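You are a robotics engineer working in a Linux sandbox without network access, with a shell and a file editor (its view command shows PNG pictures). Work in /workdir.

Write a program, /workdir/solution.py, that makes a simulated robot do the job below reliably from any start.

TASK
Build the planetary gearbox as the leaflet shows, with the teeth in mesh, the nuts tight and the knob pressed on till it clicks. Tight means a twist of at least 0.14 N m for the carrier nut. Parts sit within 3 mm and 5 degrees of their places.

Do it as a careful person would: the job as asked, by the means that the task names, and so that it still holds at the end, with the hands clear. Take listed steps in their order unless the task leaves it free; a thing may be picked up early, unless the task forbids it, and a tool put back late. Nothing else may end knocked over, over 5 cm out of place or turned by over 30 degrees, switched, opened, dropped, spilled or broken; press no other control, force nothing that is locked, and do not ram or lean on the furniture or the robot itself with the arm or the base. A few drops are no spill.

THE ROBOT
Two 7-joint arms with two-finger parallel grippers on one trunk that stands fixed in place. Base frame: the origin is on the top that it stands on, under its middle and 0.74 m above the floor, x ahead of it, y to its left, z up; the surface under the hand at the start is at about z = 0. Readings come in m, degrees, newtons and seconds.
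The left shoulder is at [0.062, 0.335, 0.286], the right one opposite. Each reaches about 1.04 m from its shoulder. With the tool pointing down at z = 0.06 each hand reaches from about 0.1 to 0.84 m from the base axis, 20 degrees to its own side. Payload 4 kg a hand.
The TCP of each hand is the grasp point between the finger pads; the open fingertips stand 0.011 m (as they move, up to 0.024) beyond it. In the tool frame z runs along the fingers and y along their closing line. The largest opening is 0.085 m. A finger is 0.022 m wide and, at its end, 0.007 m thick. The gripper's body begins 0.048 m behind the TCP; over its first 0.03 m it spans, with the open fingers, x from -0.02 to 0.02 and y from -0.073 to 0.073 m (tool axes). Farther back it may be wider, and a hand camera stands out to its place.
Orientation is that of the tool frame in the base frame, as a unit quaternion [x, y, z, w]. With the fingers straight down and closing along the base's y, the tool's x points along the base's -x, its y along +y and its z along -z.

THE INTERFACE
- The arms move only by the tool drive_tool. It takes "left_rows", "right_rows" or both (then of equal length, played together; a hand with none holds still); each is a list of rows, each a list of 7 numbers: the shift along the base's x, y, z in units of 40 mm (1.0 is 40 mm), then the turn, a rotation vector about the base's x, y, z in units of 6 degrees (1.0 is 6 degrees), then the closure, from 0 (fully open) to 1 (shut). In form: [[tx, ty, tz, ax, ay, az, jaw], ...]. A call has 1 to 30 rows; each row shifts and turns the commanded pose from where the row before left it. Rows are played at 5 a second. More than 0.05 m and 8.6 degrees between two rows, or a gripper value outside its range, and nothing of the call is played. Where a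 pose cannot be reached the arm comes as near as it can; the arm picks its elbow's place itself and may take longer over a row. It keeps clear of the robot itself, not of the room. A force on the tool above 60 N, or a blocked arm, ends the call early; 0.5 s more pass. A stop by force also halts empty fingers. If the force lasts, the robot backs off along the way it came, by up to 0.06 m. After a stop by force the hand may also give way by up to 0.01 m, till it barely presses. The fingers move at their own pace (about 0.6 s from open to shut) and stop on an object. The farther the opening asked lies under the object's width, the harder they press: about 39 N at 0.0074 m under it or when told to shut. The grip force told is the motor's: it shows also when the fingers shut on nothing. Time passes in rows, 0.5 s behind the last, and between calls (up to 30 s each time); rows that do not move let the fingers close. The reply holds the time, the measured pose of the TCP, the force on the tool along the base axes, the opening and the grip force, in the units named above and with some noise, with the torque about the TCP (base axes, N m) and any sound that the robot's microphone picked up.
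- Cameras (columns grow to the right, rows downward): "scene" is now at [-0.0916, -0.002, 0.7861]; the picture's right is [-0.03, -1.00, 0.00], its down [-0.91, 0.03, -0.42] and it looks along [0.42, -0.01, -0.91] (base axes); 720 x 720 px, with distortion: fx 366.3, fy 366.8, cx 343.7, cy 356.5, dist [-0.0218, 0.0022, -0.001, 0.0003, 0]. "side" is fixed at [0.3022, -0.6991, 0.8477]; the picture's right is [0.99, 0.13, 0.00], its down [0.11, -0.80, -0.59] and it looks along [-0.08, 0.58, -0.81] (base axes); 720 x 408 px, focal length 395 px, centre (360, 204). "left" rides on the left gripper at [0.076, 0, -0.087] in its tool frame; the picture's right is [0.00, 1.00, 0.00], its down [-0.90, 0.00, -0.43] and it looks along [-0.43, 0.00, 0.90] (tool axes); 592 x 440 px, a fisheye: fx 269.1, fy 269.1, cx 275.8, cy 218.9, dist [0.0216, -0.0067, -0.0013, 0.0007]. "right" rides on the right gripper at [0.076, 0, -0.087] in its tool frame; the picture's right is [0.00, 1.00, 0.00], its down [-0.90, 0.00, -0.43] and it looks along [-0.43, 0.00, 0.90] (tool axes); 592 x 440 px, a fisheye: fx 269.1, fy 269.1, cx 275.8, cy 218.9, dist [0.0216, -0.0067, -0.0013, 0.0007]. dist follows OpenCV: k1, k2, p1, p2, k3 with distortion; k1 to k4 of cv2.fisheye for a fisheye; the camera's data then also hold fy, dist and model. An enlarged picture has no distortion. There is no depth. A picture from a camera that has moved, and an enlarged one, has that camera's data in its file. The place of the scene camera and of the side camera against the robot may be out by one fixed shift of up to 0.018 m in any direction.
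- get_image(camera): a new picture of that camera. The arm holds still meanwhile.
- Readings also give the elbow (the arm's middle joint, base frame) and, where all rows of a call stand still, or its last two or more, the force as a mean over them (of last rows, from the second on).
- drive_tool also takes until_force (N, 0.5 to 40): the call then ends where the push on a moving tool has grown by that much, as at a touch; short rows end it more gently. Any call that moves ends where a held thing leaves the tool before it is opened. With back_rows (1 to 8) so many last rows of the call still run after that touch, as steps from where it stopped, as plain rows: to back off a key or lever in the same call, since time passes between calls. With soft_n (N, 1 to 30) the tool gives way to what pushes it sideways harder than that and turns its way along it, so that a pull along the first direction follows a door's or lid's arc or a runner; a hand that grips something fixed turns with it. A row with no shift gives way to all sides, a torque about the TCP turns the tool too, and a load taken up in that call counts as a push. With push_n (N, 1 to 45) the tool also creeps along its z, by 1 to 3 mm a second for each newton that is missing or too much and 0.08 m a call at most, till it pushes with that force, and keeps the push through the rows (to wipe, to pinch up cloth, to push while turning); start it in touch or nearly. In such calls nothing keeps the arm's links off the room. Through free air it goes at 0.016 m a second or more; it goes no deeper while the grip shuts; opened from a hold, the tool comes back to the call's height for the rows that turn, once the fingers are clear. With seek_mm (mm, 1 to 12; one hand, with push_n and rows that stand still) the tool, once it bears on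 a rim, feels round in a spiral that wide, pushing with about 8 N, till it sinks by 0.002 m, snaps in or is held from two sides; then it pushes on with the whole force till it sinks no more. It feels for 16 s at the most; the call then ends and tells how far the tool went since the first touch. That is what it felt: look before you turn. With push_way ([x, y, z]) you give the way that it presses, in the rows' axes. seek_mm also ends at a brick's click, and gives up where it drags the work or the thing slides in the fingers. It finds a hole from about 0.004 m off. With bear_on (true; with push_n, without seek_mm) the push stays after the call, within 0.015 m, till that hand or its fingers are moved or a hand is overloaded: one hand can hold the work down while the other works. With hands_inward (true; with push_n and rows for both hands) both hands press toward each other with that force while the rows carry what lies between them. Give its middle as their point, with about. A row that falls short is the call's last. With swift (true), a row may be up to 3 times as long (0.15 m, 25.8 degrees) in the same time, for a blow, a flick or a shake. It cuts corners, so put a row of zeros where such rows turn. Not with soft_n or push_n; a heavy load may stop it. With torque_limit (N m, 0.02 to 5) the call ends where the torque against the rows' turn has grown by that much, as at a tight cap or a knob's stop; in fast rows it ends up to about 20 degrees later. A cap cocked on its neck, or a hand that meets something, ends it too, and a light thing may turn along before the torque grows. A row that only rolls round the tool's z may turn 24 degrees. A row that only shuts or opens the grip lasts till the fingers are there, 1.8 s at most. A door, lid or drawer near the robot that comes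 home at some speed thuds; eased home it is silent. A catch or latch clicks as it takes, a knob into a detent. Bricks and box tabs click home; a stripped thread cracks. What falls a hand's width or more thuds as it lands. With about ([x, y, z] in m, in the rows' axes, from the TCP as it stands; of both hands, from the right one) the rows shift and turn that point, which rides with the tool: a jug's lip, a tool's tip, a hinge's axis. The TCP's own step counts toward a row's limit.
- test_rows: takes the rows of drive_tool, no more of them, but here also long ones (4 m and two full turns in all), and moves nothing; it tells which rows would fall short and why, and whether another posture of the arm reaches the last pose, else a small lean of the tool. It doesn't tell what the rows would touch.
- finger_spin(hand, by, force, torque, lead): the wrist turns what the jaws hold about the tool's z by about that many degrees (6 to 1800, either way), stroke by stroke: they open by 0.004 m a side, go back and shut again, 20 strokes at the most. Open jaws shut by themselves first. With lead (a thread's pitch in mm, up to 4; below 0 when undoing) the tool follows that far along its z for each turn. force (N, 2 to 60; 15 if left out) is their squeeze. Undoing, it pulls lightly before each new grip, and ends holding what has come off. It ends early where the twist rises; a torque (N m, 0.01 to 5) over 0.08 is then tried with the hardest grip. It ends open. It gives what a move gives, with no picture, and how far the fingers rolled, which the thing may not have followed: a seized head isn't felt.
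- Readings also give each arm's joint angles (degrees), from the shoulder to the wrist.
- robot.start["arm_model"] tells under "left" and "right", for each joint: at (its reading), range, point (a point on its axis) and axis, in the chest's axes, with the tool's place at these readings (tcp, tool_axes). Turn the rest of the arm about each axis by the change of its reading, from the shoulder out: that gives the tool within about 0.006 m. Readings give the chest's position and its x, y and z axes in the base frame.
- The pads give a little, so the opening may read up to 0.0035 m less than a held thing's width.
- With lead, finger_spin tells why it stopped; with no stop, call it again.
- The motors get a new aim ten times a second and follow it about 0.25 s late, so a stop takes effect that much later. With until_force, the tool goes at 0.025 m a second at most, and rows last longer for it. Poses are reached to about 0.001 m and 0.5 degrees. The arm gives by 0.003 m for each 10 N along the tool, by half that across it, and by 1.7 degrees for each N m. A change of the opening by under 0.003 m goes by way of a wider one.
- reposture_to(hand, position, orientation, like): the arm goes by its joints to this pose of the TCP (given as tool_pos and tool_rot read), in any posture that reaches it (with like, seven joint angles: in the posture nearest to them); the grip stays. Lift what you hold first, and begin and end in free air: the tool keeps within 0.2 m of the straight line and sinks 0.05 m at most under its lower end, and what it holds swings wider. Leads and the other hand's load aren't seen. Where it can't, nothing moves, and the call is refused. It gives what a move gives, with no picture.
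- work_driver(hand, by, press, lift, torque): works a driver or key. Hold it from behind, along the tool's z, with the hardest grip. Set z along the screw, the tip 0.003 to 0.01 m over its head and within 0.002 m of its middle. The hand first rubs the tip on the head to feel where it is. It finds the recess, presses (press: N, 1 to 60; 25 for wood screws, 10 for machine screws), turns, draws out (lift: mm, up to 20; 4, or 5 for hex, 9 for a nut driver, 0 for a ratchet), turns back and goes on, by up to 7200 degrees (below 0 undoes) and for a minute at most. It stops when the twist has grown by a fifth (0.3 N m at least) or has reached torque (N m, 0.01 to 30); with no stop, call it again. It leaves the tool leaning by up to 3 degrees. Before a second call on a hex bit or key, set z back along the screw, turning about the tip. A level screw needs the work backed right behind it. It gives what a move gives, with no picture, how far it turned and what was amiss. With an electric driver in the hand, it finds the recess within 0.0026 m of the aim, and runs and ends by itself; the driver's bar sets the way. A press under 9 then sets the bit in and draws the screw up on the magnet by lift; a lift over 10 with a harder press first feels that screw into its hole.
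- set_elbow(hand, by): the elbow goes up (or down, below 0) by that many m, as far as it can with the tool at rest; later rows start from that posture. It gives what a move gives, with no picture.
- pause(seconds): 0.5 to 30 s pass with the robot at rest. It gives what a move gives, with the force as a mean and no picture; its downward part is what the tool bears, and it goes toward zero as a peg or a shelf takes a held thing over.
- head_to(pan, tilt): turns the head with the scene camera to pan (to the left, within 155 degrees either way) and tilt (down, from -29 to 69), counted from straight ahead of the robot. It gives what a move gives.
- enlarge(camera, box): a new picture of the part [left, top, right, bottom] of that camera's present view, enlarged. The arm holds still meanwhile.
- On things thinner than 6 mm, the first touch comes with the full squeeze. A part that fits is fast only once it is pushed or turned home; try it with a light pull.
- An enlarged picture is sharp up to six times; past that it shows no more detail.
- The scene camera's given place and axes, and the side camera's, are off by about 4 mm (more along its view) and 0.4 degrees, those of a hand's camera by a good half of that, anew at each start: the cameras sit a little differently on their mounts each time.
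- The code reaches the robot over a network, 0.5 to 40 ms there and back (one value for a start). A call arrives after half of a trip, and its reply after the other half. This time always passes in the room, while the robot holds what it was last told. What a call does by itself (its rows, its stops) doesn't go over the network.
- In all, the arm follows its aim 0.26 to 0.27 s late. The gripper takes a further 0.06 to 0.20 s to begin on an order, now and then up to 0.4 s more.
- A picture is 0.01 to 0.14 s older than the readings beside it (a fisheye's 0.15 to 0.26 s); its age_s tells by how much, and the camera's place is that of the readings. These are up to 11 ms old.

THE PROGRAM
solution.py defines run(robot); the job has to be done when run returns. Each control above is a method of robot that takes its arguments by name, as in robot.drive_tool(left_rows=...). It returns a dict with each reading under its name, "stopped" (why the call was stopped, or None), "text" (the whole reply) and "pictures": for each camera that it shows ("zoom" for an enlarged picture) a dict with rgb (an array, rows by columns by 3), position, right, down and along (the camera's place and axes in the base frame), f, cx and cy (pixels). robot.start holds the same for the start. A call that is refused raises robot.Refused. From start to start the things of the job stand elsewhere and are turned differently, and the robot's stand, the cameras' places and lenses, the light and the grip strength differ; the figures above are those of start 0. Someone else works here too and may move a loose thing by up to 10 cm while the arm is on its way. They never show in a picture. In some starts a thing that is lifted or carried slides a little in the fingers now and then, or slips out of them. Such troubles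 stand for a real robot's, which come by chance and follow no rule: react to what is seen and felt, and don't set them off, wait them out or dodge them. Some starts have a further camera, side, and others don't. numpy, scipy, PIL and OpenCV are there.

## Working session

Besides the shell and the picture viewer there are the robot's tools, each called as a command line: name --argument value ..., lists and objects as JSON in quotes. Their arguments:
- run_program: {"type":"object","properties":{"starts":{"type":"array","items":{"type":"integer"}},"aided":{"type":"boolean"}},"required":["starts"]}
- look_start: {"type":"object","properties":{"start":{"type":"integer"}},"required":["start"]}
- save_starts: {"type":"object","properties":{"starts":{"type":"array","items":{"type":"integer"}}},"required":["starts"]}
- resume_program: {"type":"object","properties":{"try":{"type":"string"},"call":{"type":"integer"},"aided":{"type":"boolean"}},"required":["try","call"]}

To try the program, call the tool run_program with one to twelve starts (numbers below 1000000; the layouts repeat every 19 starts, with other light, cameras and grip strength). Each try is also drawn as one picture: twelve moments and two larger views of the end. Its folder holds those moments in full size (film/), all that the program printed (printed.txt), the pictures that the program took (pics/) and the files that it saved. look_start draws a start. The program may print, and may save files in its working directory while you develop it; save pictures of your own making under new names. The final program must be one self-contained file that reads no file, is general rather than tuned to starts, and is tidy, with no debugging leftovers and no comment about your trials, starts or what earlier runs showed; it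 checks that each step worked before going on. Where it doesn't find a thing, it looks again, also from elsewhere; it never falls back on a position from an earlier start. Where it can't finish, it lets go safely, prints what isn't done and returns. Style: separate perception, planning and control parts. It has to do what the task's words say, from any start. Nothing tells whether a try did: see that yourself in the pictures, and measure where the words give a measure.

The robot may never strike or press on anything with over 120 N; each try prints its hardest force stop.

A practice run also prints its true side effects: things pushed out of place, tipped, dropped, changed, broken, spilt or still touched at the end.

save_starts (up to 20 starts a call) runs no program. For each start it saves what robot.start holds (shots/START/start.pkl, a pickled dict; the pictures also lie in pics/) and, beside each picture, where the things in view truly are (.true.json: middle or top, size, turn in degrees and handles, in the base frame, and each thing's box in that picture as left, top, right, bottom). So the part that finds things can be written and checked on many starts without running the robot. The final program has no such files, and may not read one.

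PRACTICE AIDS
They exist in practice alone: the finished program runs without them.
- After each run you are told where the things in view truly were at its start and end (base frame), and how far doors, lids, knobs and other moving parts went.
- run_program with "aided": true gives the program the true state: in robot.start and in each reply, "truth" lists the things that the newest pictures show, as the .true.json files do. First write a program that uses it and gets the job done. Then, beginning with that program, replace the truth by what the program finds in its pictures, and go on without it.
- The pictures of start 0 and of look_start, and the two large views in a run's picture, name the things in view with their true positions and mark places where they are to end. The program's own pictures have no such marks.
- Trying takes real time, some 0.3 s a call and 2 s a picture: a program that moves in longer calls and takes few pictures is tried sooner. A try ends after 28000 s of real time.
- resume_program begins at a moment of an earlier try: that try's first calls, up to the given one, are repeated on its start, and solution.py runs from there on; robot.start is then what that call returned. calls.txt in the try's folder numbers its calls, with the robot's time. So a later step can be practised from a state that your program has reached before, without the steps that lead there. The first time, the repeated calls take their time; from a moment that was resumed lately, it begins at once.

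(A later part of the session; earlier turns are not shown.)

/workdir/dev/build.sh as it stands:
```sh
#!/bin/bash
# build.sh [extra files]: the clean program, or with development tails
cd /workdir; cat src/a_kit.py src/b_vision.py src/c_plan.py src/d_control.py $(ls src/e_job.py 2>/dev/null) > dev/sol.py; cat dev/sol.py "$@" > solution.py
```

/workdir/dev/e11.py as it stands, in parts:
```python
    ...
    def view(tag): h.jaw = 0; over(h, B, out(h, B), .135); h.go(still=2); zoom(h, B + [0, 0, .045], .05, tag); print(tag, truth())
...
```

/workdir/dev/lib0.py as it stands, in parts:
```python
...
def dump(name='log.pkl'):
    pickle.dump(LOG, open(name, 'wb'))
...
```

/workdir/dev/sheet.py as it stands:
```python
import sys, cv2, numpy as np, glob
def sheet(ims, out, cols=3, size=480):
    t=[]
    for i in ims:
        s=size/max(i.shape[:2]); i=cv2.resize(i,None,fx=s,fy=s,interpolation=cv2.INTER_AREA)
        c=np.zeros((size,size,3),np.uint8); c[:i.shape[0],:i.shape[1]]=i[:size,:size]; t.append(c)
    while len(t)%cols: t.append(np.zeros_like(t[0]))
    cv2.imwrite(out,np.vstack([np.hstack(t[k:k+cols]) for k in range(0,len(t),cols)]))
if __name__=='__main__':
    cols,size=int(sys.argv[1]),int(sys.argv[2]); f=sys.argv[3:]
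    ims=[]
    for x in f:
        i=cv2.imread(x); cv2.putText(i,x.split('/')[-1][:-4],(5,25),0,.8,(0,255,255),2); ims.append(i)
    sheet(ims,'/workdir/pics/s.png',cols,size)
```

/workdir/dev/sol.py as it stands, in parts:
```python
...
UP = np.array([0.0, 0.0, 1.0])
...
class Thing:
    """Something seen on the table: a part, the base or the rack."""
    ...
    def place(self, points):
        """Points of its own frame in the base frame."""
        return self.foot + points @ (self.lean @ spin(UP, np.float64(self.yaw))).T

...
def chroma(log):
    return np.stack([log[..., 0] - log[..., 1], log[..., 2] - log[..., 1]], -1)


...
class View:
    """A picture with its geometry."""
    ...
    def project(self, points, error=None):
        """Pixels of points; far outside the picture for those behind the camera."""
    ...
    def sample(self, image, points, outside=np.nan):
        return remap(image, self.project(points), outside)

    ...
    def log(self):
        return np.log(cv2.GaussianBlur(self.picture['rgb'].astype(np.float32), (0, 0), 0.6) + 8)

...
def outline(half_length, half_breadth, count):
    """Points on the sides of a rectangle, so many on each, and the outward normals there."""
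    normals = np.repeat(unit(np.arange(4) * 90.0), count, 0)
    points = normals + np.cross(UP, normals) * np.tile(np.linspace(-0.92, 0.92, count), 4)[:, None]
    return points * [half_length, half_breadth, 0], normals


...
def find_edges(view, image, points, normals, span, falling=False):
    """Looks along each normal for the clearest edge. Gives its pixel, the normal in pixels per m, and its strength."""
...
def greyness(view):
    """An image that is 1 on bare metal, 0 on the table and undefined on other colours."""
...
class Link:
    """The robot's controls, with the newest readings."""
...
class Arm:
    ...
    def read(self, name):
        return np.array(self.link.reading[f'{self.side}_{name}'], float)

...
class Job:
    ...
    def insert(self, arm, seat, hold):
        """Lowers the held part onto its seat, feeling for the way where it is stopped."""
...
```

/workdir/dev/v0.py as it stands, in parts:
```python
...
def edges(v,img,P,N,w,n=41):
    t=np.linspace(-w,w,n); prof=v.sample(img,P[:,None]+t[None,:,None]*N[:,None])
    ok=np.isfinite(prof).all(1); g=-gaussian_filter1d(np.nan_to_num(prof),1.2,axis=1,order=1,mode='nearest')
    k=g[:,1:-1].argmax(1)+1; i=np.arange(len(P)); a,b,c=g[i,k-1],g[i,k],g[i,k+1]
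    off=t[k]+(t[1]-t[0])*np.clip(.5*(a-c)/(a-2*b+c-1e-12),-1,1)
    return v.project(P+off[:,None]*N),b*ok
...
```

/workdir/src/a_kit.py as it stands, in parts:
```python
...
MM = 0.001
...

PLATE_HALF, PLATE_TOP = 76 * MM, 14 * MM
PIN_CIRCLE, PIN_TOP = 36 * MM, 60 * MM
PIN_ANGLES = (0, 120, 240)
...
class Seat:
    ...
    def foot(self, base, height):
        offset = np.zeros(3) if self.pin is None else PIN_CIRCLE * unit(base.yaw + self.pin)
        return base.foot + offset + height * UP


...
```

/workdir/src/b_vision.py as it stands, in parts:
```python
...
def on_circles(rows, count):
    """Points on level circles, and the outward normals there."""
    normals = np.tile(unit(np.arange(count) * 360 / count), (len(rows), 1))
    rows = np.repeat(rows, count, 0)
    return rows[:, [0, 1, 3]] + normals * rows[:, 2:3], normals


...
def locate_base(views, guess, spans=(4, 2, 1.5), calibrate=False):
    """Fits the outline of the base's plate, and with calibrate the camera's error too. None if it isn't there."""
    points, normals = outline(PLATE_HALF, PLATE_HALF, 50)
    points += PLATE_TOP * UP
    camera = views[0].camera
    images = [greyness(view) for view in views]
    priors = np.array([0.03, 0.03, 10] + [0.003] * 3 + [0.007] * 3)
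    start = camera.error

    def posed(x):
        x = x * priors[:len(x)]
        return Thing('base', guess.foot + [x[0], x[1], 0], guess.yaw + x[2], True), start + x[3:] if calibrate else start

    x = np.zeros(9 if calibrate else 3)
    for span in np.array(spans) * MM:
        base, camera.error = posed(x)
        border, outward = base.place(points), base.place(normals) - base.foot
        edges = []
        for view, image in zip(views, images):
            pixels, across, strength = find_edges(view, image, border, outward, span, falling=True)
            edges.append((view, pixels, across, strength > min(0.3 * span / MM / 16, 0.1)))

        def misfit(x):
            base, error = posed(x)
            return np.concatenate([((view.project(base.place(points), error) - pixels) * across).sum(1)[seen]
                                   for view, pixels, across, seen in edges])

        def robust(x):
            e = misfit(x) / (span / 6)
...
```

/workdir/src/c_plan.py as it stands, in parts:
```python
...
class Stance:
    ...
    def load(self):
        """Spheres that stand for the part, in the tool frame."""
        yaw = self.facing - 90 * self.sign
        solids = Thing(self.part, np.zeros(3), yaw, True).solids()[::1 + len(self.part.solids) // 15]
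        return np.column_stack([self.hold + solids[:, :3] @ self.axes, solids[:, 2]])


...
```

```bash
cd /workdir/dev; cat v0.py | head -90; python3 - <<'E'
import pickle, numpy as np, cv2
from sheet import sheet
L=pickle.load(open('/workdir/runs/005_start0/log.pkl','rb'))
B=[p for p in L if p['tag']=='base']
for p in B: print(np.round(p['position'],3), np.round(p['tp'],3), p['f'], p['rgb'].shape)
sheet([p['rgb'][...,::-1].copy() for p in B],'/workdir/pics/s.png',4,480)
E
```

```text
import numpy as np, cv2, pickle
from scipy.spatial.transform import Rotation as Rot
from scipy.optimize import least_squares
from scipy.ndimage import gaussian_filter1d
np.set_printoptions(precision=3,suppress=True,linewidth=150)
class View:
    def __init__(s, pic, fix=np.zeros(6)):
        s.pic=pic; s.rgb=pic['rgb']; s.set(fix)
    def set(s, fix):
        p=s.pic; A=np.array([p['right'],p['down'],p['along']]).T
        U,_,V=np.linalg.svd(A); A=U@V
        s.o=np.array(p['position'])+A@fix[:3]; s.A=A@Rot.from_rotvec(fix[3:]).as_matrix()
    def project(s,P):
        p=s.pic; v=(np.asarray(P)-s.o)@s.A
        x,y=v[...,0]/v[...,2],v[...,1]/v[...,2]; m=p.get('model')
        if m=='fisheye':
            k=p['dist']; r=np.hypot(v[...,0],v[...,1])+1e-12; t=np.arctan2(r,v[...,2])
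            g=t*(1+k[0]*t**2+k[1]*t**4+k[2]*t**6+k[3]*t**8)/r; x,y=v[...,0]*g,v[...,1]*g
        elif m=='radial':
            k1,k2,p1,p2,k3=p['dist']; r2=x*x+y*y; g=1+k1*r2+k2*r2**2+k3*r2**3
            x,y=x*g+2*p1*x*y+p2*(r2+2*x*x),y*g+p1*(r2+2*y*y)+2*p2*x*y
        return np.stack([p['cx']+p['f']*x-HALF,p['cy']+p.get('fy',p['f'])*y-HALF],-1)
    def ray(s,uv):
        p=s.pic; uv=np.asarray(uv,float)+HALF
        return np.stack([(uv[...,0]-p['cx'])/p['f'],(uv[...,1]-p['cy'])/p.get('fy',p['f']),np.ones(uv.shape[:-1])],-1)@s.A.T
    def plane(s,uv,z):
        d=s.ray(uv); return s.o+d*((z-s.o[2])/d[...,2])[...,None]
    def sample(s,img,P):
        uv=s.project(P).astype(np.float32)
        return cv2.remap(img,uv[...,0],uv[...,1],cv2.INTER_LINEAR,borderMode=cv2.BORDER_CONSTANT,borderValue=np.nan if img.dtype==np.float32 else 0)
    def top(s,c,z,half,n=500):
        g=np.linspace(half,-half,n); X,Y=np.meshgrid(g,g,indexing='ij')
        return s.sample(s.rgb,np.stack([c[0]+X,c[1]+Y,0*X+z],-1))
HALF=0.5
def edges(v,img,P,N,w,n=41):
    t=np.linspace(-w,w,n); prof=v.sample(img,P[:,None]+t[None,:,None]*N[:,None])
    ok=np.isfinite(prof).all(1); g=-gaussian_filter1d(np.nan_to_num(prof),1.2,axis=1,order=1,mode='nearest')
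    k=g[:,1:-1].argmax(1)+1; i=np.arange(len(P)); a,b,c=g[i,k-1],g[i,k],g[i,k+1]
    off=t[k]+(t[1]-t[0])*np.clip(.5*(a-c)/(a-2*b+c-1e-12),-1,1)
    return v.project(P+off[:,None]*N),b*ok
def draw(v,curves,scale=2):
    im=cv2.resize(v.rgb[...,::-1].copy(),None,fx=scale,fy=scale,interpolation=cv2.INTER_CUBIC)
    for c in curves:
        for u in (v.project(c)+.5)*scale-.5:
            if np.isfinite(u).all() and abs(u).max()<5000: cv2.circle(im,(int(round(u[0])),int(round(u[1]))),1,(255,255,0),-1)
    return im
def circ(c,r,z,n=40):
    a=np.linspace(0,2*np.pi,n,endpoint=False); return np.stack([c[0]+r*np.cos(a),c[1]+r*np.sin(a),0*a+z],-1)
[0.308 0.011 0.207] [ 0.264 -0.051  0.12 ] 609.0 (592, 592, 3)
[0.35  0.069 0.156] [ 0.288 -0.017  0.11 ] 609.0 (592, 592, 3)
[ 0.269 -0.044  0.222] [ 0.244 -0.078  0.115] 616.8 (592, 592, 3)
[0.21  0.004 0.207] [ 0.263 -0.051  0.12 ] 612.8 (592, 592, 3)
[0.161 0.054 0.158] [ 0.234 -0.022  0.112] 608.0 (592, 592, 3)
[0.308 0.012 0.208] [ 0.264 -0.05   0.121] 612.8 (592, 592, 3)
[ 0.332 -0.083  0.208] [ 0.264 -0.051  0.121] 612.8 (592, 592, 3)
[ 0.396 -0.116  0.157] [ 0.302 -0.07   0.111] 609.0 (592, 592, 3)
```

View /workdir/pics/s.png

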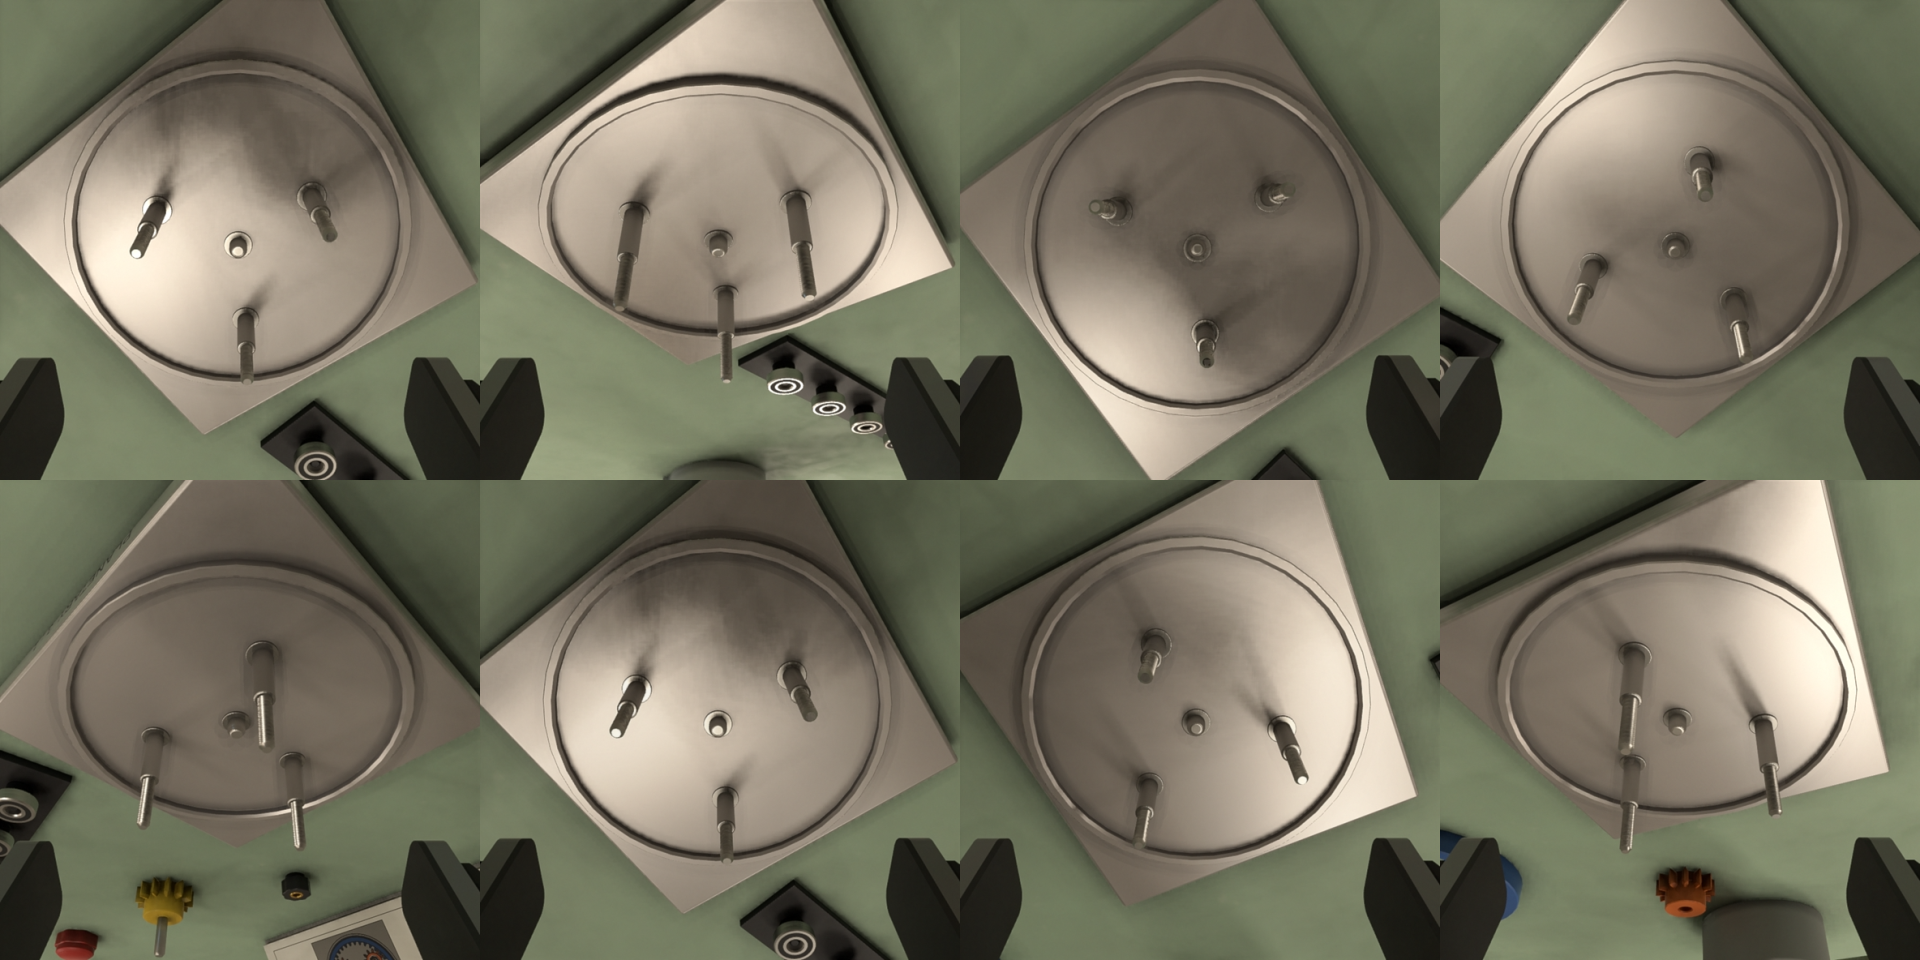

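```bash
cd /workdir/dev; cat > /tmp/t.py <<'E'
import sys; sys.path.insert(0,'/workdir/dev')
from t_survey import *
import sol
cam=pickle.load(open('/tmp/cam0.pkl','rb'))
L=pickle.load(open('/workdir/runs/005_start0/log.pkl','rb'))
V=[View(p,cam) for p in L if p['tag']=='base']
def proto(v):
    r=cv2.GaussianBlur(v.picture['rgb'].astype(np.float32),(0,0),.8); return (r[...,0]-r[...,1])/(r.sum(-1)+10)*14
def lin(v):
    r=cv2.GaussianBlur(v.picture['rgb'].astype(np.float32),(0,0),.8)/np.exp(cam.table).astype(np.float32); return (r[...,0]+r[...,2]-2*r[...,1])/r.sum(-1)*9
def unclipped(v):
    log = cv2.GaussianBlur(v.log, (0, 0), 0.8) - v.camera.table.astype(np.float32); return (chroma(log).sum(-1)/.3).astype(np.float32)
for name,f in (('now',greyness),('proto',proto),('lin',lin),('uncl',unclipped)):
  for fixz in (None,.014):
    I=[f(v) for v in V]; x=np.array([.264,-.0508,-1.3,.076,.014,*np.load('/tmp/x.npy')[5:]])
    def mod(x):
        P,N=outline(x[3],x[3],50); b=Thing('base',np.array([x[0],x[1],0]),x[2]); return b.place(P+UP*(fixz or x[4])), b.place(N)-b.foot
    for it in range(3):
        cam.error=x[5:]; P,N=mod(x); E=[find_edges(v,i,P,N,.0015,True) for v,i in zip(V,I)]
        def res(x): P,N=mod(x); return np.concatenate([((v.project(P,x[5:])-e[0])*e[1]).sum(1)[e[2]>.03] for v,e in zip(V,E)])*1000
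        x=least_squares(res,x,loss='cauchy',f_scale=.2,x_scale=[1e-3,1e-3,1]+[1e-3]*8).x
    e=res(x); print(name,np.round(x*[1e3,1e3,1,*[1e3]*8],2),len(e),'mad',np.round(np.median(abs(e)),3),np.round(np.percentile(abs(e),90),3), np.median(np.concatenate([e[2] for e in E])))
E
python3 /tmp/t.py
```

```text
now [264.22 -50.87  -1.95 101.76   9.87   3.49   3.34 -68.32  -1.13  -4.04
  15.38] 789 mad 0.083 0.246 0.029036015
now [ 2.6391000e+02 -5.0860000e+01 -1.2600000e+00  7.7750000e+01
  1.2384409e+05  1.6300000e+00  6.2000000e-01 -6.1600000e+00
 -9.4000000e-01  1.4100000e+00  4.5900000e+00] 938 mad 0.09 0.37 0.03785921
proto [264.29 -50.87  -1.61 100.98  10.55   3.07   3.55 -66.27  -0.83  -1.98
   9.82] 725 mad 0.103 0.287 0.026511531
proto [ 2.6397000e+02 -5.0870000e+01 -1.4400000e+00  7.6750000e+01
  3.6348333e+05  2.0300000e+00  5.9000000e-01 -2.9800000e+00
 -2.5000000e-01 -4.9000000e-01  6.7200000e+00] 892 mad 0.09 0.391 0.034880742
lin [ 2.6436e+02 -5.0890e+01 -2.0000e+00  1.0108e+02  9.7400e+00  3.4200e+00
  3.5800e+00 -6.6130e+01  1.6000e-01 -3.7600e+00  1.6420e+01] 833 mad 0.082 0.305 0.033100717
lin [ 2.64030000e+02 -5.08800000e+01 -1.11000000e+00  7.89400000e+01
 -2.63042858e+07  1.26000000e+00  1.29000000e+00 -9.27000000e+00
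  8.10000000e-01  3.59000000e+00  2.24000000e+00] 989 mad 0.093 0.441 0.042777393
uncl [264.35 -50.95  -2.06 103.59   9.34   3.73   4.02 -72.8    0.46  -4.53
  17.36] 794 mad 0.081 0.266 0.028758138
uncl [ 2.6401000e+02 -5.0910000e+01 -1.2800000e+00  7.7850000e+01
  7.2655328e+05  1.5900000e+00  1.0400000e+00 -6.3500000e+00
  6.9000000e-01  1.9100000e+00  4.8300000e+00] 915 mad 0.094 0.426 0.037299242
```

```bash
cd /workdir/dev; cat > /tmp/t.py <<'E'
import sys; sys.path.insert(0,'/workdir/dev')
from t_survey import *
np.set_printoptions(suppress=True,linewidth=200)
cam=pickle.load(open('/tmp/cam0.pkl','rb'))
L=pickle.load(open('/workdir/runs/005_start0/log.pkl','rb'))
V=[View(p,cam) for p in L if p['tag']=='base']
def lin(v,g=1):
    r=cv2.GaussianBlur((v.picture['rgb'].astype(np.float32)/(np.exp(cam.table)-8).astype(np.float32))**g,(0,0),.8); return (r[...,0]+r[...,2]-2*r[...,1])*3/g
def logi(v): return v.log
rows=[]
for name,f,fall in (('now',greyness,True),('lin',lin,True),('lin2',lambda v:lin(v,2.2),True),('log',logi,False)):
    I=[f(v) for v in V]; x=np.array([.264,-.0508,-1.3,*np.load('/tmp/x.npy')[5:]])
    def mod(x):
        P,N=outline(.076,.076,50); b=Thing('base',np.array([x[0],x[1],0]),x[2]); return b.place(P+UP*.014), b.place(N)-b.foot
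    for it in range(3):
        cam.error=x[3:]; P,N=mod(x); E=[find_edges(v,i,P,N,.0015,fall) for v,i in zip(V,I)]
        def res(x): P,N=mod(x); return np.concatenate([((v.project(P,x[3:])-e[0])*e[1]).sum(1)[e[2]>.012] for v,e in zip(V,E)])*1000
        x=least_squares(res,x,loss='cauchy',f_scale=.2,x_scale=[1e-3,1e-3,1]+[1e-3]*6).x
    e=res(x); print(name,np.round(x*[1e3,1e3,1,*[1e3]*6],2),len(e),'mad',np.round(np.median(abs(e)),3),np.round(np.percentile(abs(e),90),3))
    P,N=mod(x)
    for v,e in zip(V,E):
        r=np.where(e[2]>.012,((v.project(P,x[3:])-e[0])*e[1]).sum(1)*1000,np.nan).reshape(4,50)
        out=((v.origin-P)*N).sum(1).reshape(4,50).mean(1)*1000
        print('    ',np.round(np.nanmedian(r,1),2),np.round(out),np.isfinite(r).sum(1))
E
python3 /tmp/t.py 2>/dev/null
```

```text
now [263.91 -50.85  -1.26   1.66  -0.07  -1.35  -2.35   1.07   4.64] 1033 mad 0.095 0.387
     [ 0.03  0.12 -0.06 -0.04] [ -32.  -14. -120. -138.] [41 37 34 41]
     [ 0.88 -0.16 -0.05  0.07] [   9.   45. -161. -197.] [41 25 30 25]
     [ 0.07 -0.74 -0.21  0.33] [-70. -70. -82. -82.] [48  5 35 25]
     [-0.05 -0.02  0.04 -0.01] [-131.  -21.  -21. -131.] [29 39 33 36]
     [ 0.01  0.03 -0.01 -0.07] [-181.   29.   29. -181.] [32 30 37 14]
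     [-0.11  0.01  0.09  0.09] [ -32.  -13. -120. -139.] [41 38 39 42]
     [-0.15  0.3  -0.03 -0.44] [  -7. -109. -145.  -43.] [38 25 37 37]
     [ 0.09 -0.33 -0.06  0.11] [  58. -140. -210.  -12.] [29  6 22 42]
lin [264.15 -50.72  -1.54   2.24   0.44  -1.8   -0.1   -1.16   8.49] 980 mad 0.11 0.494
     [ 0.02  0.02 -0.25 -0.02] [ -31.  -14. -121. -138.] [43 37 19 40]
     [ 1.26 -1.97 -0.11  0.07] [  10.   45. -162. -197.] [27 16 18 34]
     [ 0.05 -0.64 -0.45  0.45] [-69. -70. -83. -82.] [47 25 17 25]
     [-0.14  0.08  0.07  0.03] [-130.  -20.  -22. -132.] [26 38 38 39]
     [ 0.01  0.03  0.07 -0.07] [-181.   29.   29. -181.] [28 31 38 12]
     [-0.12 -0.07 -0.03  0.08] [ -31.  -13. -121. -139.] [40 37 37 41]
     [ 0.21  0.19 -0.08 -0.13] [  -8. -109. -144.  -43.] [38 34 31 43]
     [-0.11   nan -0.03  0.09] [  57. -140. -209.  -12.] [29  0 20 32]
lin2 [264.24 -50.64  -2.31   4.59   0.42  -1.99   0.14 -12.43  18.16] 929 mad 0.138 0.731
     [ 0.08 -0.04 -0.19 -0.1 ] [ -31.  -15. -121. -137.] [44 28 27 35]
     [-1.77 -1.8  -0.17  0.06] [   9.   45. -161. -197.] [20 22 16 31]
     [-0.04 -0.49 -0.2   0.26] [-68. -72. -84. -80.] [44 24 23 37]
     [-0.43  0.14  0.    0.07] [-130.  -20.  -22. -132.] [ 7 37 39 41]
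     [ 0.04  0.12  0.17 -0.12] [-181.   29.   29. -181.] [29 29 38 10]
     [-0.07 -0.11 -0.03  0.04] [ -31.  -14. -121. -138.] [40 27 39 39]
     [ 0.19  0.21 -0.15 -0.09] [  -8. -110. -144.  -42.] [36 23 19 27]
     [-0.12   nan -0.06 -0.54] [  57. -140. -209.  -12.] [34  0 24 40]
log [264.29 -50.76  -1.74   2.96   2.02  -2.01   5.98  -4.48  11.49] 1069 mad 0.108 0.651
     [ 0.03  0.01 -0.09 -0.06] [ -32.  -16. -120. -136.] [41 39 44 48]
     [ 1.24 -2.03 -0.04  0.08] [   9.   44. -161. -196.] [39 20 29 25]
     [ 0.04 -0.51 -0.29  0.48] [-70. -72. -82. -80.] [46 26 34 37]
     [-0.06  0.21  0.12 -0.04] [-129.  -21.  -23. -131.] [36 40 37 23]
     [-0.75 -0.11 -0.01 -0.36] [-181.   28.   29. -180.] [ 5 36 38 10]
     [-0.09 -0.07  0.08  0.05] [ -32.  -15. -120. -137.] [41 37 40 46]
     [ 0.    0.46  0.04 -0.08] [ -10. -109. -142.  -43.] [39 31 41 42]
     [ 0.39 -0.44  0.04 -0.42] [  56. -140. -208.  -12.] [34  6 19 40]
```

```bash
cd /workdir/dev; cat > /tmp/t.py <<'E'
import sys; sys.path.insert(0,'/workdir/dev')
from t_survey import *
cam=pickle.load(open('/tmp/cam0.pkl','rb')); cam.error=np.array([1.66,-.07,-1.35,-2.35,1.07,4.64])/1000
L=pickle.load(open('/workdir/runs/005_start0/log.pkl','rb'))
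V=[View(p,cam) for p in L if p['tag']=='base']
b=Thing('base',np.array([.26391,-.05085,0]),-1.26)
P,N=outline(.076,.076,200); P,N=b.place(P+UP*.014), b.place(N)-b.foot
t=np.linspace(-.004,.004,81); rows=[]
for k in (0,1,2,6,7):
    v=V[k]; Q=P[None]+t[:,None,None]*N[None]
    a=v.sample(v.picture['rgb'].astype(np.float32),Q,0)[...,::-1]*1.3; g=v.sample(greyness(v),Q); g=np.where(np.isnan(g)[...,None],[255,0,255],np.repeat(g[...,None]*255,3,-1))
    for im in (a,g):
        im=np.clip(im,0,255).astype(np.uint8); im[40,::6]=(0,0,255); rows.append(im); rows.append(np.zeros((4,800,3),np.uint8))
cv2.imwrite('/workdir/pics/s.png',cv2.resize(np.vstack(rows),None,fx=2,fy=1.5))
E
python3 /tmp/t.py
```

```text
(no output)
```

View /workdir/pics/s.png

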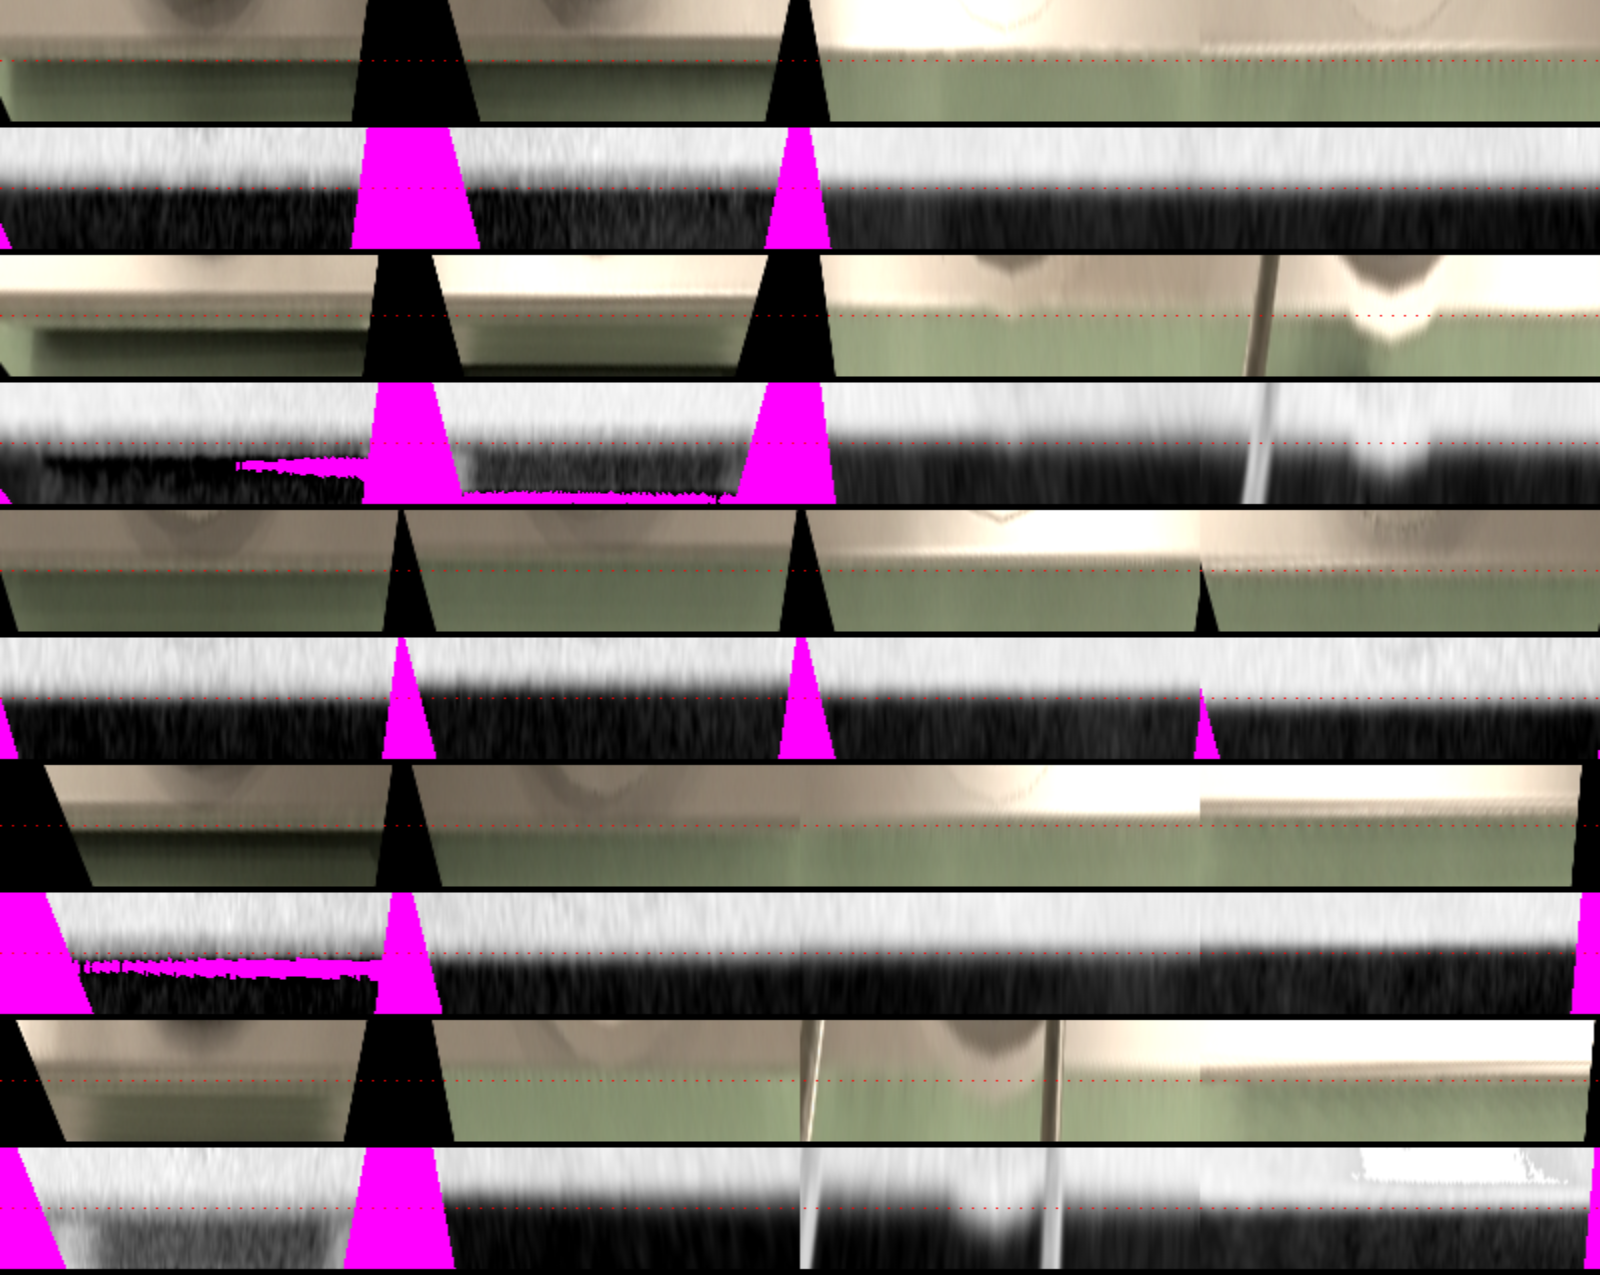

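```bash
cd /workdir; python3 - <<'E'
p='/workdir/src/b_vision.py'; s=open(p).read()
s=s.replace("    points += PLATE_TOP * UP\n","    points += (PLATE_TOP - PLATE_BEVEL) * UP\n")
s=s.replace("""            edges.append((view, pixels, across, strength > min(0.3 * span / MM / 16, 0.1)))""","""            from_within = ((view.origin - border) * outward).sum(1) < 0
            edges.append((view, pixels, across, from_within & (strength > min(0.2 * span / MM / 16, 0.08))))""")
open(p,'w').write(s)
p='/workdir/src/a_kit.py'; s=open(p).read()
s=s.replace("PLATE_HALF, PLATE_TOP = 76 * MM, 14 * MM","PLATE_HALF, PLATE_TOP, PLATE_BEVEL = 76 * MM, 14 * MM, 1.4 * MM")
s=s.replace("PIN_CIRCLE, PIN_TOP = 36 * MM, 60 * MM","PIN_CIRCLE = 36 * MM")
open(p,'w').write(s)
E
cat > dev/trace.py <<'E'


# ---- development trace
import pickle, time, os, traceback, builtins
np.set_printoptions(suppress=True, linewidth=200)
_LOG = open('log.txt', 'w'); _S = {'n': 0, 'pic': 0, 't': 0, 'truth': None}
def _log(*a): builtins.print(*a, file=_LOG, flush=True)
def print(*a): builtins.print(f"[{_S['t']:.0f}]", *a); _log('PRINT', *a)
def _mm(v, d=1): return np.round(np.asarray(v, float) * 1000, d).tolist()
def _nm(k): return k if isinstance(k, str) else k.name
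_call0 = Link.call
def _call(self, control, **a):
    try: r = _call0(self, control, **a)
    except Setback as e: _log('  REFUSED', control, str(e)[:400]); raise
    _S['n'] += 1; _S['t'] = r.get('t', _S['t'])
    if r.get('truth'): _S['truth'] = r['truth']
    if control in ('get_image', 'enlarge'): _S['pic'] += 1; _log(f"  #{_S['n']} {control} {a}"); return r
    if control == 'pause': return r
    side = a.get('hand') or ('left' if 'left_rows' in a else 'right'); g = lambda k: r.get(side + '_' + k)
    rows = np.array(a.get(side + '_rows', [[0] * 7])); what = {k: v for k, v in a.items() if k in ('until_force', 'by', 'torque', 'push_n')}
    extra = [l[:150] for l in r['text'].split('\n') if l and not l.startswith(('left', 'right', 'chest', 'head', 't:', 'truth'))]
    _log(f"  #{_S['n']} t{r['t']} {control[:6]} {side[0]} n{len(rows)} d{_mm(rows[:, :3].sum(0) * .04)} r{np.round(rows[:, 5].sum() * 6, 1)} {what or ''} p{_mm(g('tool_pos'))} w{g('grip_width') * 1000:.1f} F{g('mean force') or g('contact_force')}",
         f"q{np.round(g('joint angles')).astype(int).tolist()}" if control != 'drive_tool' else '', *extra)
    return r
Link.call = _call
def _draw(view, curves, name):
    im = view.picture['rgb'][..., ::-1].copy()
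    for pts, col in curves:
        for u in view.project(pts):
            if abs(u).max() < 3000: cv2.circle(im, (int(round(u[0] * 8)), int(round(u[1] * 8))), 8, col, -1, cv2.LINE_AA, 3)
    cv2.imwrite(f"fit_{_S['n']:04d}_{name}.jpg", im, [cv2.IMWRITE_JPEG_QUALITY, 80])
def _keep(name, *a):
    pickle.dump(a, open(f"arg_{_S['n']:04d}_{name}.pkl", 'wb'))
def _th(t): return t and (_nm(t.kind), t.foot, t.yaw, t.lean)
def _vw(v): return ({k: (cv2.imencode('.png', x)[1] if k == 'rgb' else x) for k, x in v.picture.items()}, v.camera.error.copy(), v.camera.table)
_part0 = locate_part
def locate_part(view, guess, span, **k):
    t = time.process_time(); x = _part0(view, guess, span, **k); name = _nm(guess.kind).split()[0]
    _log(f"  FIT {name} span {span} guess {_mm(guess.foot)} ->", x and (_mm(x.foot - guess.foot, 2), 'yaw', round(float(x.yaw - guess.yaw), 1), 'lean', np.round(Rotation.from_matrix(x.lean).as_rotvec(degrees=True), 1).tolist()), _S.pop('support', ''), f'{time.process_time() - t:.1f}s')
    pts = on_circles(guess.kind.rims, 24)[0]
    _draw(view, [(x.place(pts), (255, 255, 0))] if x else [(guess.place(pts), (0, 0, 255))], name + ('' if x else '_FAIL'))
    _keep(name, _vw(view), _th(guess), span, {a: b for a, b in k.items() if a != 'shun'}, _th(x))
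    return x
_ref0 = refine_part
def refine_part(*a, **k):
    x = _ref0(*a, **k); _S['support'] = round(float(x[1]), 2); return x
_base0 = locate_base
def locate_base(views, guess, *a, **k):
    before = [_vw(v) for v in views]; x = _base0(views, guess, *a, **k)
    _log(f"  BASE {len(views)} {a}", x and (_mm(x.foot[:2], 2), round(float(x.yaw), 2), 'moved', _mm((x.foot - guess.foot)[:2], 2), round(float(x.yaw - guess.yaw), 2)), ('cam', _mm(views[0].camera.error, 2)) if k.get('calibrate') else '')
    if not x or k.get('calibrate'):
        _draw(views[-1], [((x or guess).place(outline(.076, .076, 20)[0] + .0126 * UP), (255, 255, 0))], 'base' + ('' if x else '_FAIL')); _keep('base', before, _th(guess), a, k, _th(x))
    return x
def _wrap(cls, name, before=None, after=None):
    f = getattr(cls, name)
    def g(self, *a, **k):
        if before: _log(before(self, *a, **k))
        x = f(self, *a, **k)
        if after: _log(after(self, x, *a))
        return x
    setattr(cls, name, g)
def _st(s): return f"{s.side} f{s.facing:.0f} t{s.tilt} s{s.sign} c{s.cost:.1f}"
_wrap(Job, 'build', before=lambda j, seat: f"== {seat.name} t{_S['t']}", after=lambda j, x, seat: f"== DONE {seat.name}")
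_wrap(Job, 'hover', before=lambda j, s, foot, *a: f" hover {s.part.name} {_st(s)} at {_mm(foot, 0)}")
_wrap(Scene, 'update', after=lambda s, x, o: '  SCENE ' + ' '.join(f"{_nm(t.kind)[:3]}({t.foot[0] * 1000:.0f},{t.foot[1] * 1000:.0f})" + '?' * t.doubt for t in [s.base, s.rack] + s.loose if t))
_run0 = run
def run(robot):
    t = time.time()
    try: _run0(robot)
    except Exception: _log(traceback.format_exc()); raise
    builtins.print('wall', round(time.time() - t), 'cpu', round(time.process_time()))
E
cat > dev/first.py <<'E'
LEAFLET = LEAFLET[:3]
E
dev/build.sh dev/trace.py dev/first.py
```

```text
(no output)
```

run_program --starts '[0,3,9]' --aided true

```text
start 0: the program ran to its end; ended at 280 s after 190 calls; force stops 0; side effects: none; picture: runs/019_start0/film.png
truly, at the start (base frame, m): gearbox base middle [0.264, -0.051, 0.03], turned -91.0 degrees; ring gear middle [0.19, 0.18, 0.008], turned -95.0 degrees; ball bearing middle [0.225, -0.173, 0.016], turned -81.0 degrees; ball bearing middle [0.232, -0.216, 0.016], turned -81.0 degrees; ball bearing middle [0.239, -0.26, 0.016], turned -81.0 degrees; ball bearing middle [0.247, -0.303, 0.016], turned -81.0 degrees; ball bearing middle [0.254, -0.346, 0.016], turned -81.0 degrees; sun gear middle [0.359, -0.224, 0.024], turned -119.0 degrees; planet gear middle [0.228, 0.344, 0.011], turned -177.0 degrees; planet gear middle [0.319, 0.274, 0.011], turned -137.0 degrees; planet gear middle [0.101, 0.023, 0.011], turned 125.0 degrees; planet carrier middle [0.493, -0.444, 0.006], turned 179.0 degrees; carrier nut middle [0.397, 0.037, 0.007], turned 179.0 degrees; carrier nut middle [0.406, -0.412, 0.007], turned -98.0 degrees; carrier nut middle [0.412, -0.145,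 0.007], turned 40.0 degrees; drive knob middle [0.362, -0.352, 0.009], turned -5.0 degrees
truly, at the end (base frame, m): gearbox base middle [0.264, -0.051, 0.03], turned -91.0 degrees; ring gear middle [0.264, -0.051, 0.022], turned -127.0 degrees; ball bearing middle [0.225, -0.173, 0.016], turned -81.0 degrees; ball bearing middle [0.232, -0.216, 0.016], turned -81.0 degrees; ball bearing middle [0.239, -0.26, 0.016], turned -81.0 degrees; ball bearing middle [0.4, 0.11, 0.004], turned -46.0 degrees; ball bearing middle [0.265, -0.051, 0.019], turned -67.0 degrees; sun gear middle [0.359, -0.224, 0.024], turned -119.0 degrees; planet gear middle [0.228, 0.344, 0.011], turned -177.0 degrees; planet gear middle [0.319, 0.274, 0.011], turned -137.0 degrees; planet gear middle [0.101, 0.023, 0.011], turned 125.0 degrees; planet carrier middle [0.493, -0.444, 0.006], turned 179.0 degrees; carrier nut middle [0.397, 0.037, 0.007], turned 179.0 degrees; carrier nut middle [0.406, -0.412, 0.007], turned -98.0 degrees; carrier nut middle [0.412, -0.145, 0.007], turned 40.0 degrees; drive knob middle [0.362, -0.352, 0.009], turned -5.0 degrees
[78] Trying again: the fingers did not close on the ring gear
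[216] Trying again: the base is not where it was
[223] Trying again: the base is not where it was
[229] Trying again: the base is not where it was
[235] Trying again: the base is not where it was
[241] Trying again: the base is not where it was
[247] Trying again: the base is not where it was
[253] Trying again: the base is not where it was
[259] Giving up: the base is not where it was. Not done: bearing on pin 1
wall 273 cpu 38

start 3: the program ran to its end; ended at 243 s after 175 calls; force stops 0; side effects: none; picture: runs/019_start3/film.png
truly, at the start (base frame, m): gearbox base middle [0.337, 0.221, 0.03], turned -88.0 degrees; ring gear middle [0.211, 0.41, 0.008], turned -26.0 degrees; ball bearing middle [0.311, 0.085, 0.016], turned -86.0 degrees; ball bearing middle [0.314, 0.041, 0.016], turned -86.0 degrees; ball bearing middle [0.318, -0.003, 0.016], turned -86.0 degrees; ball bearing middle [0.321, -0.047, 0.016], turned -86.0 degrees; ball bearing middle [0.325, -0.09, 0.016], turned -86.0 degrees; sun gear middle [0.371, 0.352, 0.024], turned -164.0 degrees; planet gear middle [0.482, 0.557, 0.011], turned -57.0 degrees; planet gear middle [0.184, 0.558, 0.011], turned -5.0 degrees; planet gear middle [0.472, 0.304, 0.011], turned 140.0 degrees; planet carrier middle [0.434, 0.035, 0.006], turned 90.0 degrees; carrier nut middle [0.214, 0.046, 0.007], turned -48.0 degrees; carrier nut middle [0.434, -0.094, 0.007], turned -160.0 degrees; carrier nut middle [0.25, 0.09, 0.007], turned -2.0 degrees; drive knob middle [0.101, 0.126, 0.009], turned -13.0 degrees
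truly, at the end (base frame, m): gearbox base middle [0.337, 0.221, 0.03], turned -88.0 degrees; ring gear middle [0.336, 0.222, 0.022], turned -8.0 degrees; ball bearing middle [0.337, 0.221, 0.019], turned -82.0 degrees; ball bearing middle [0.314, 0.041, 0.016], turned -86.0 degrees; ball bearing middle [0.318, -0.003, 0.016], turned -86.0 degrees; ball bearing middle [0.461, -0.159, 0.004], turned -110.0 degrees; ball bearing middle [0.325, -0.09, 0.016], turned -86.0 degrees; sun gear middle [0.371, 0.352, 0.024], turned -164.0 degrees; planet gear middle [0.482, 0.557, 0.011], turned -57.0 degrees; planet gear middle [0.184, 0.558, 0.011], turned -5.0 degrees; planet gear middle [0.472, 0.304, 0.011], turned 140.0 degrees; planet carrier middle [0.434, 0.035, 0.006], turned 90.0 degrees; carrier nut middle [0.214, 0.046, 0.007], turned -48.0 degrees; carrier nut middle [0.434, -0.094, 0.007], turned -160.0 degrees; carrier nut middle [0.25, 0.09, 0.007], turned -2.0 degrees; drive knob middle [0.101, 0.126, 0.009], turned -13.0 degrees
[179] Trying again: the base is not where it was
[185] Trying again: the base is not where it was
[191] Trying again: the base is not where it was
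[198] Trying again: the base is not where it was
[204] Trying again: the base is not where it was
[211] Trying again: the base is not where it was
[217] Trying again: the base is not where it was
[223] Giving up: the base is not where it was. Not done: bearing on pin 1
wall 254 cpu 35

start 9: the program ran to its end; ended at 257 s after 176 calls; force stops 0; side effects: none; picture: runs/019_start9/film.png
truly, at the start (base frame, m): gearbox base middle [0.185, 0.019, 0.03], turned -96.0 degrees; ring gear middle [0.21, 0.195, 0.008], turned -86.0 degrees; ball bearing middle [0.23, -0.167, 0.016], turned -102.0 degrees; ball bearing middle [0.221, -0.21, 0.016], turned -102.0 degrees; ball bearing middle [0.212, -0.253, 0.016], turned -102.0 degrees; ball bearing middle [0.202, -0.296, 0.016], turned -102.0 degrees; ball bearing middle [0.193, -0.339, 0.016], turned -102.0 degrees; sun gear middle [0.349, 0.187, 0.024], turned -28.0 degrees; planet gear middle [0.158, 0.37, 0.011], turned 122.0 degrees; planet gear middle [0.342, 0.338, 0.011], turned -34.0 degrees; planet gear middle [0.087, 0.213, 0.011], turned -123.0 degrees; planet carrier middle [0.378, -0.344, 0.006], turned -97.0 degrees; carrier nut middle [0.185, -0.102, 0.007], turned -1.0 degrees; carrier nut middle [0.368, -0.248, 0.007], turned 128.0 degrees; carrier nut middle [0.064, -0.166, 0.007], turned 33.0 degrees; drive knob middle [0.349, 0.077, 0.009], turned -132.0 degrees
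truly, at the end (base frame, m): gearbox base middle [0.185, 0.019, 0.03], turned -96.0 degrees; ring gear middle [0.185, 0.02, 0.022], turned -136.0 degrees; ball bearing middle [0.23, -0.167, 0.016], turned -102.0 degrees; ball bearing middle [0.34, -0.07, 0.004], turned -87.0 degrees; ball bearing middle [0.185, 0.019, 0.019], turned -93.0 degrees; ball bearing middle [0.202, -0.296, 0.016], turned -102.0 degrees; ball bearing middle [0.193, -0.338, 0.016], turned -102.0 degrees; sun gear middle [0.349, 0.187, 0.024], turned -28.0 degrees; planet gear middle [0.158, 0.37, 0.011], turned 122.0 degrees; planet gear middle [0.342, 0.338, 0.011], turned -34.0 degrees; planet gear middle [0.087, 0.213, 0.011], turned -123.0 degrees; planet carrier middle [0.378, -0.344, 0.006], turned -97.0 degrees; carrier nut middle [0.185, -0.102, 0.007], turned -1.0 degrees; carrier nut middle [0.368, -0.248, 0.007], turned 128.0 degrees; carrier nut middle [0.064, -0.166, 0.007], turned 33.0 degrees; drive knob middle [0.349, 0.077, 0.009], turned -132.0 degrees
[194] Trying again: the base is not where it was
[200] Trying again: the base is not where it was
[206] Trying again: the base is not where it was
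[212] Trying again: the base is not where it was
[219] Trying again: the base is not where it was
[225] Trying again: the base is not where it was
[231] Trying again: the base is not where it was
[237] Giving up: the base is not where it was. Not done: bearing on pin 1
wall 258 cpu 36
```

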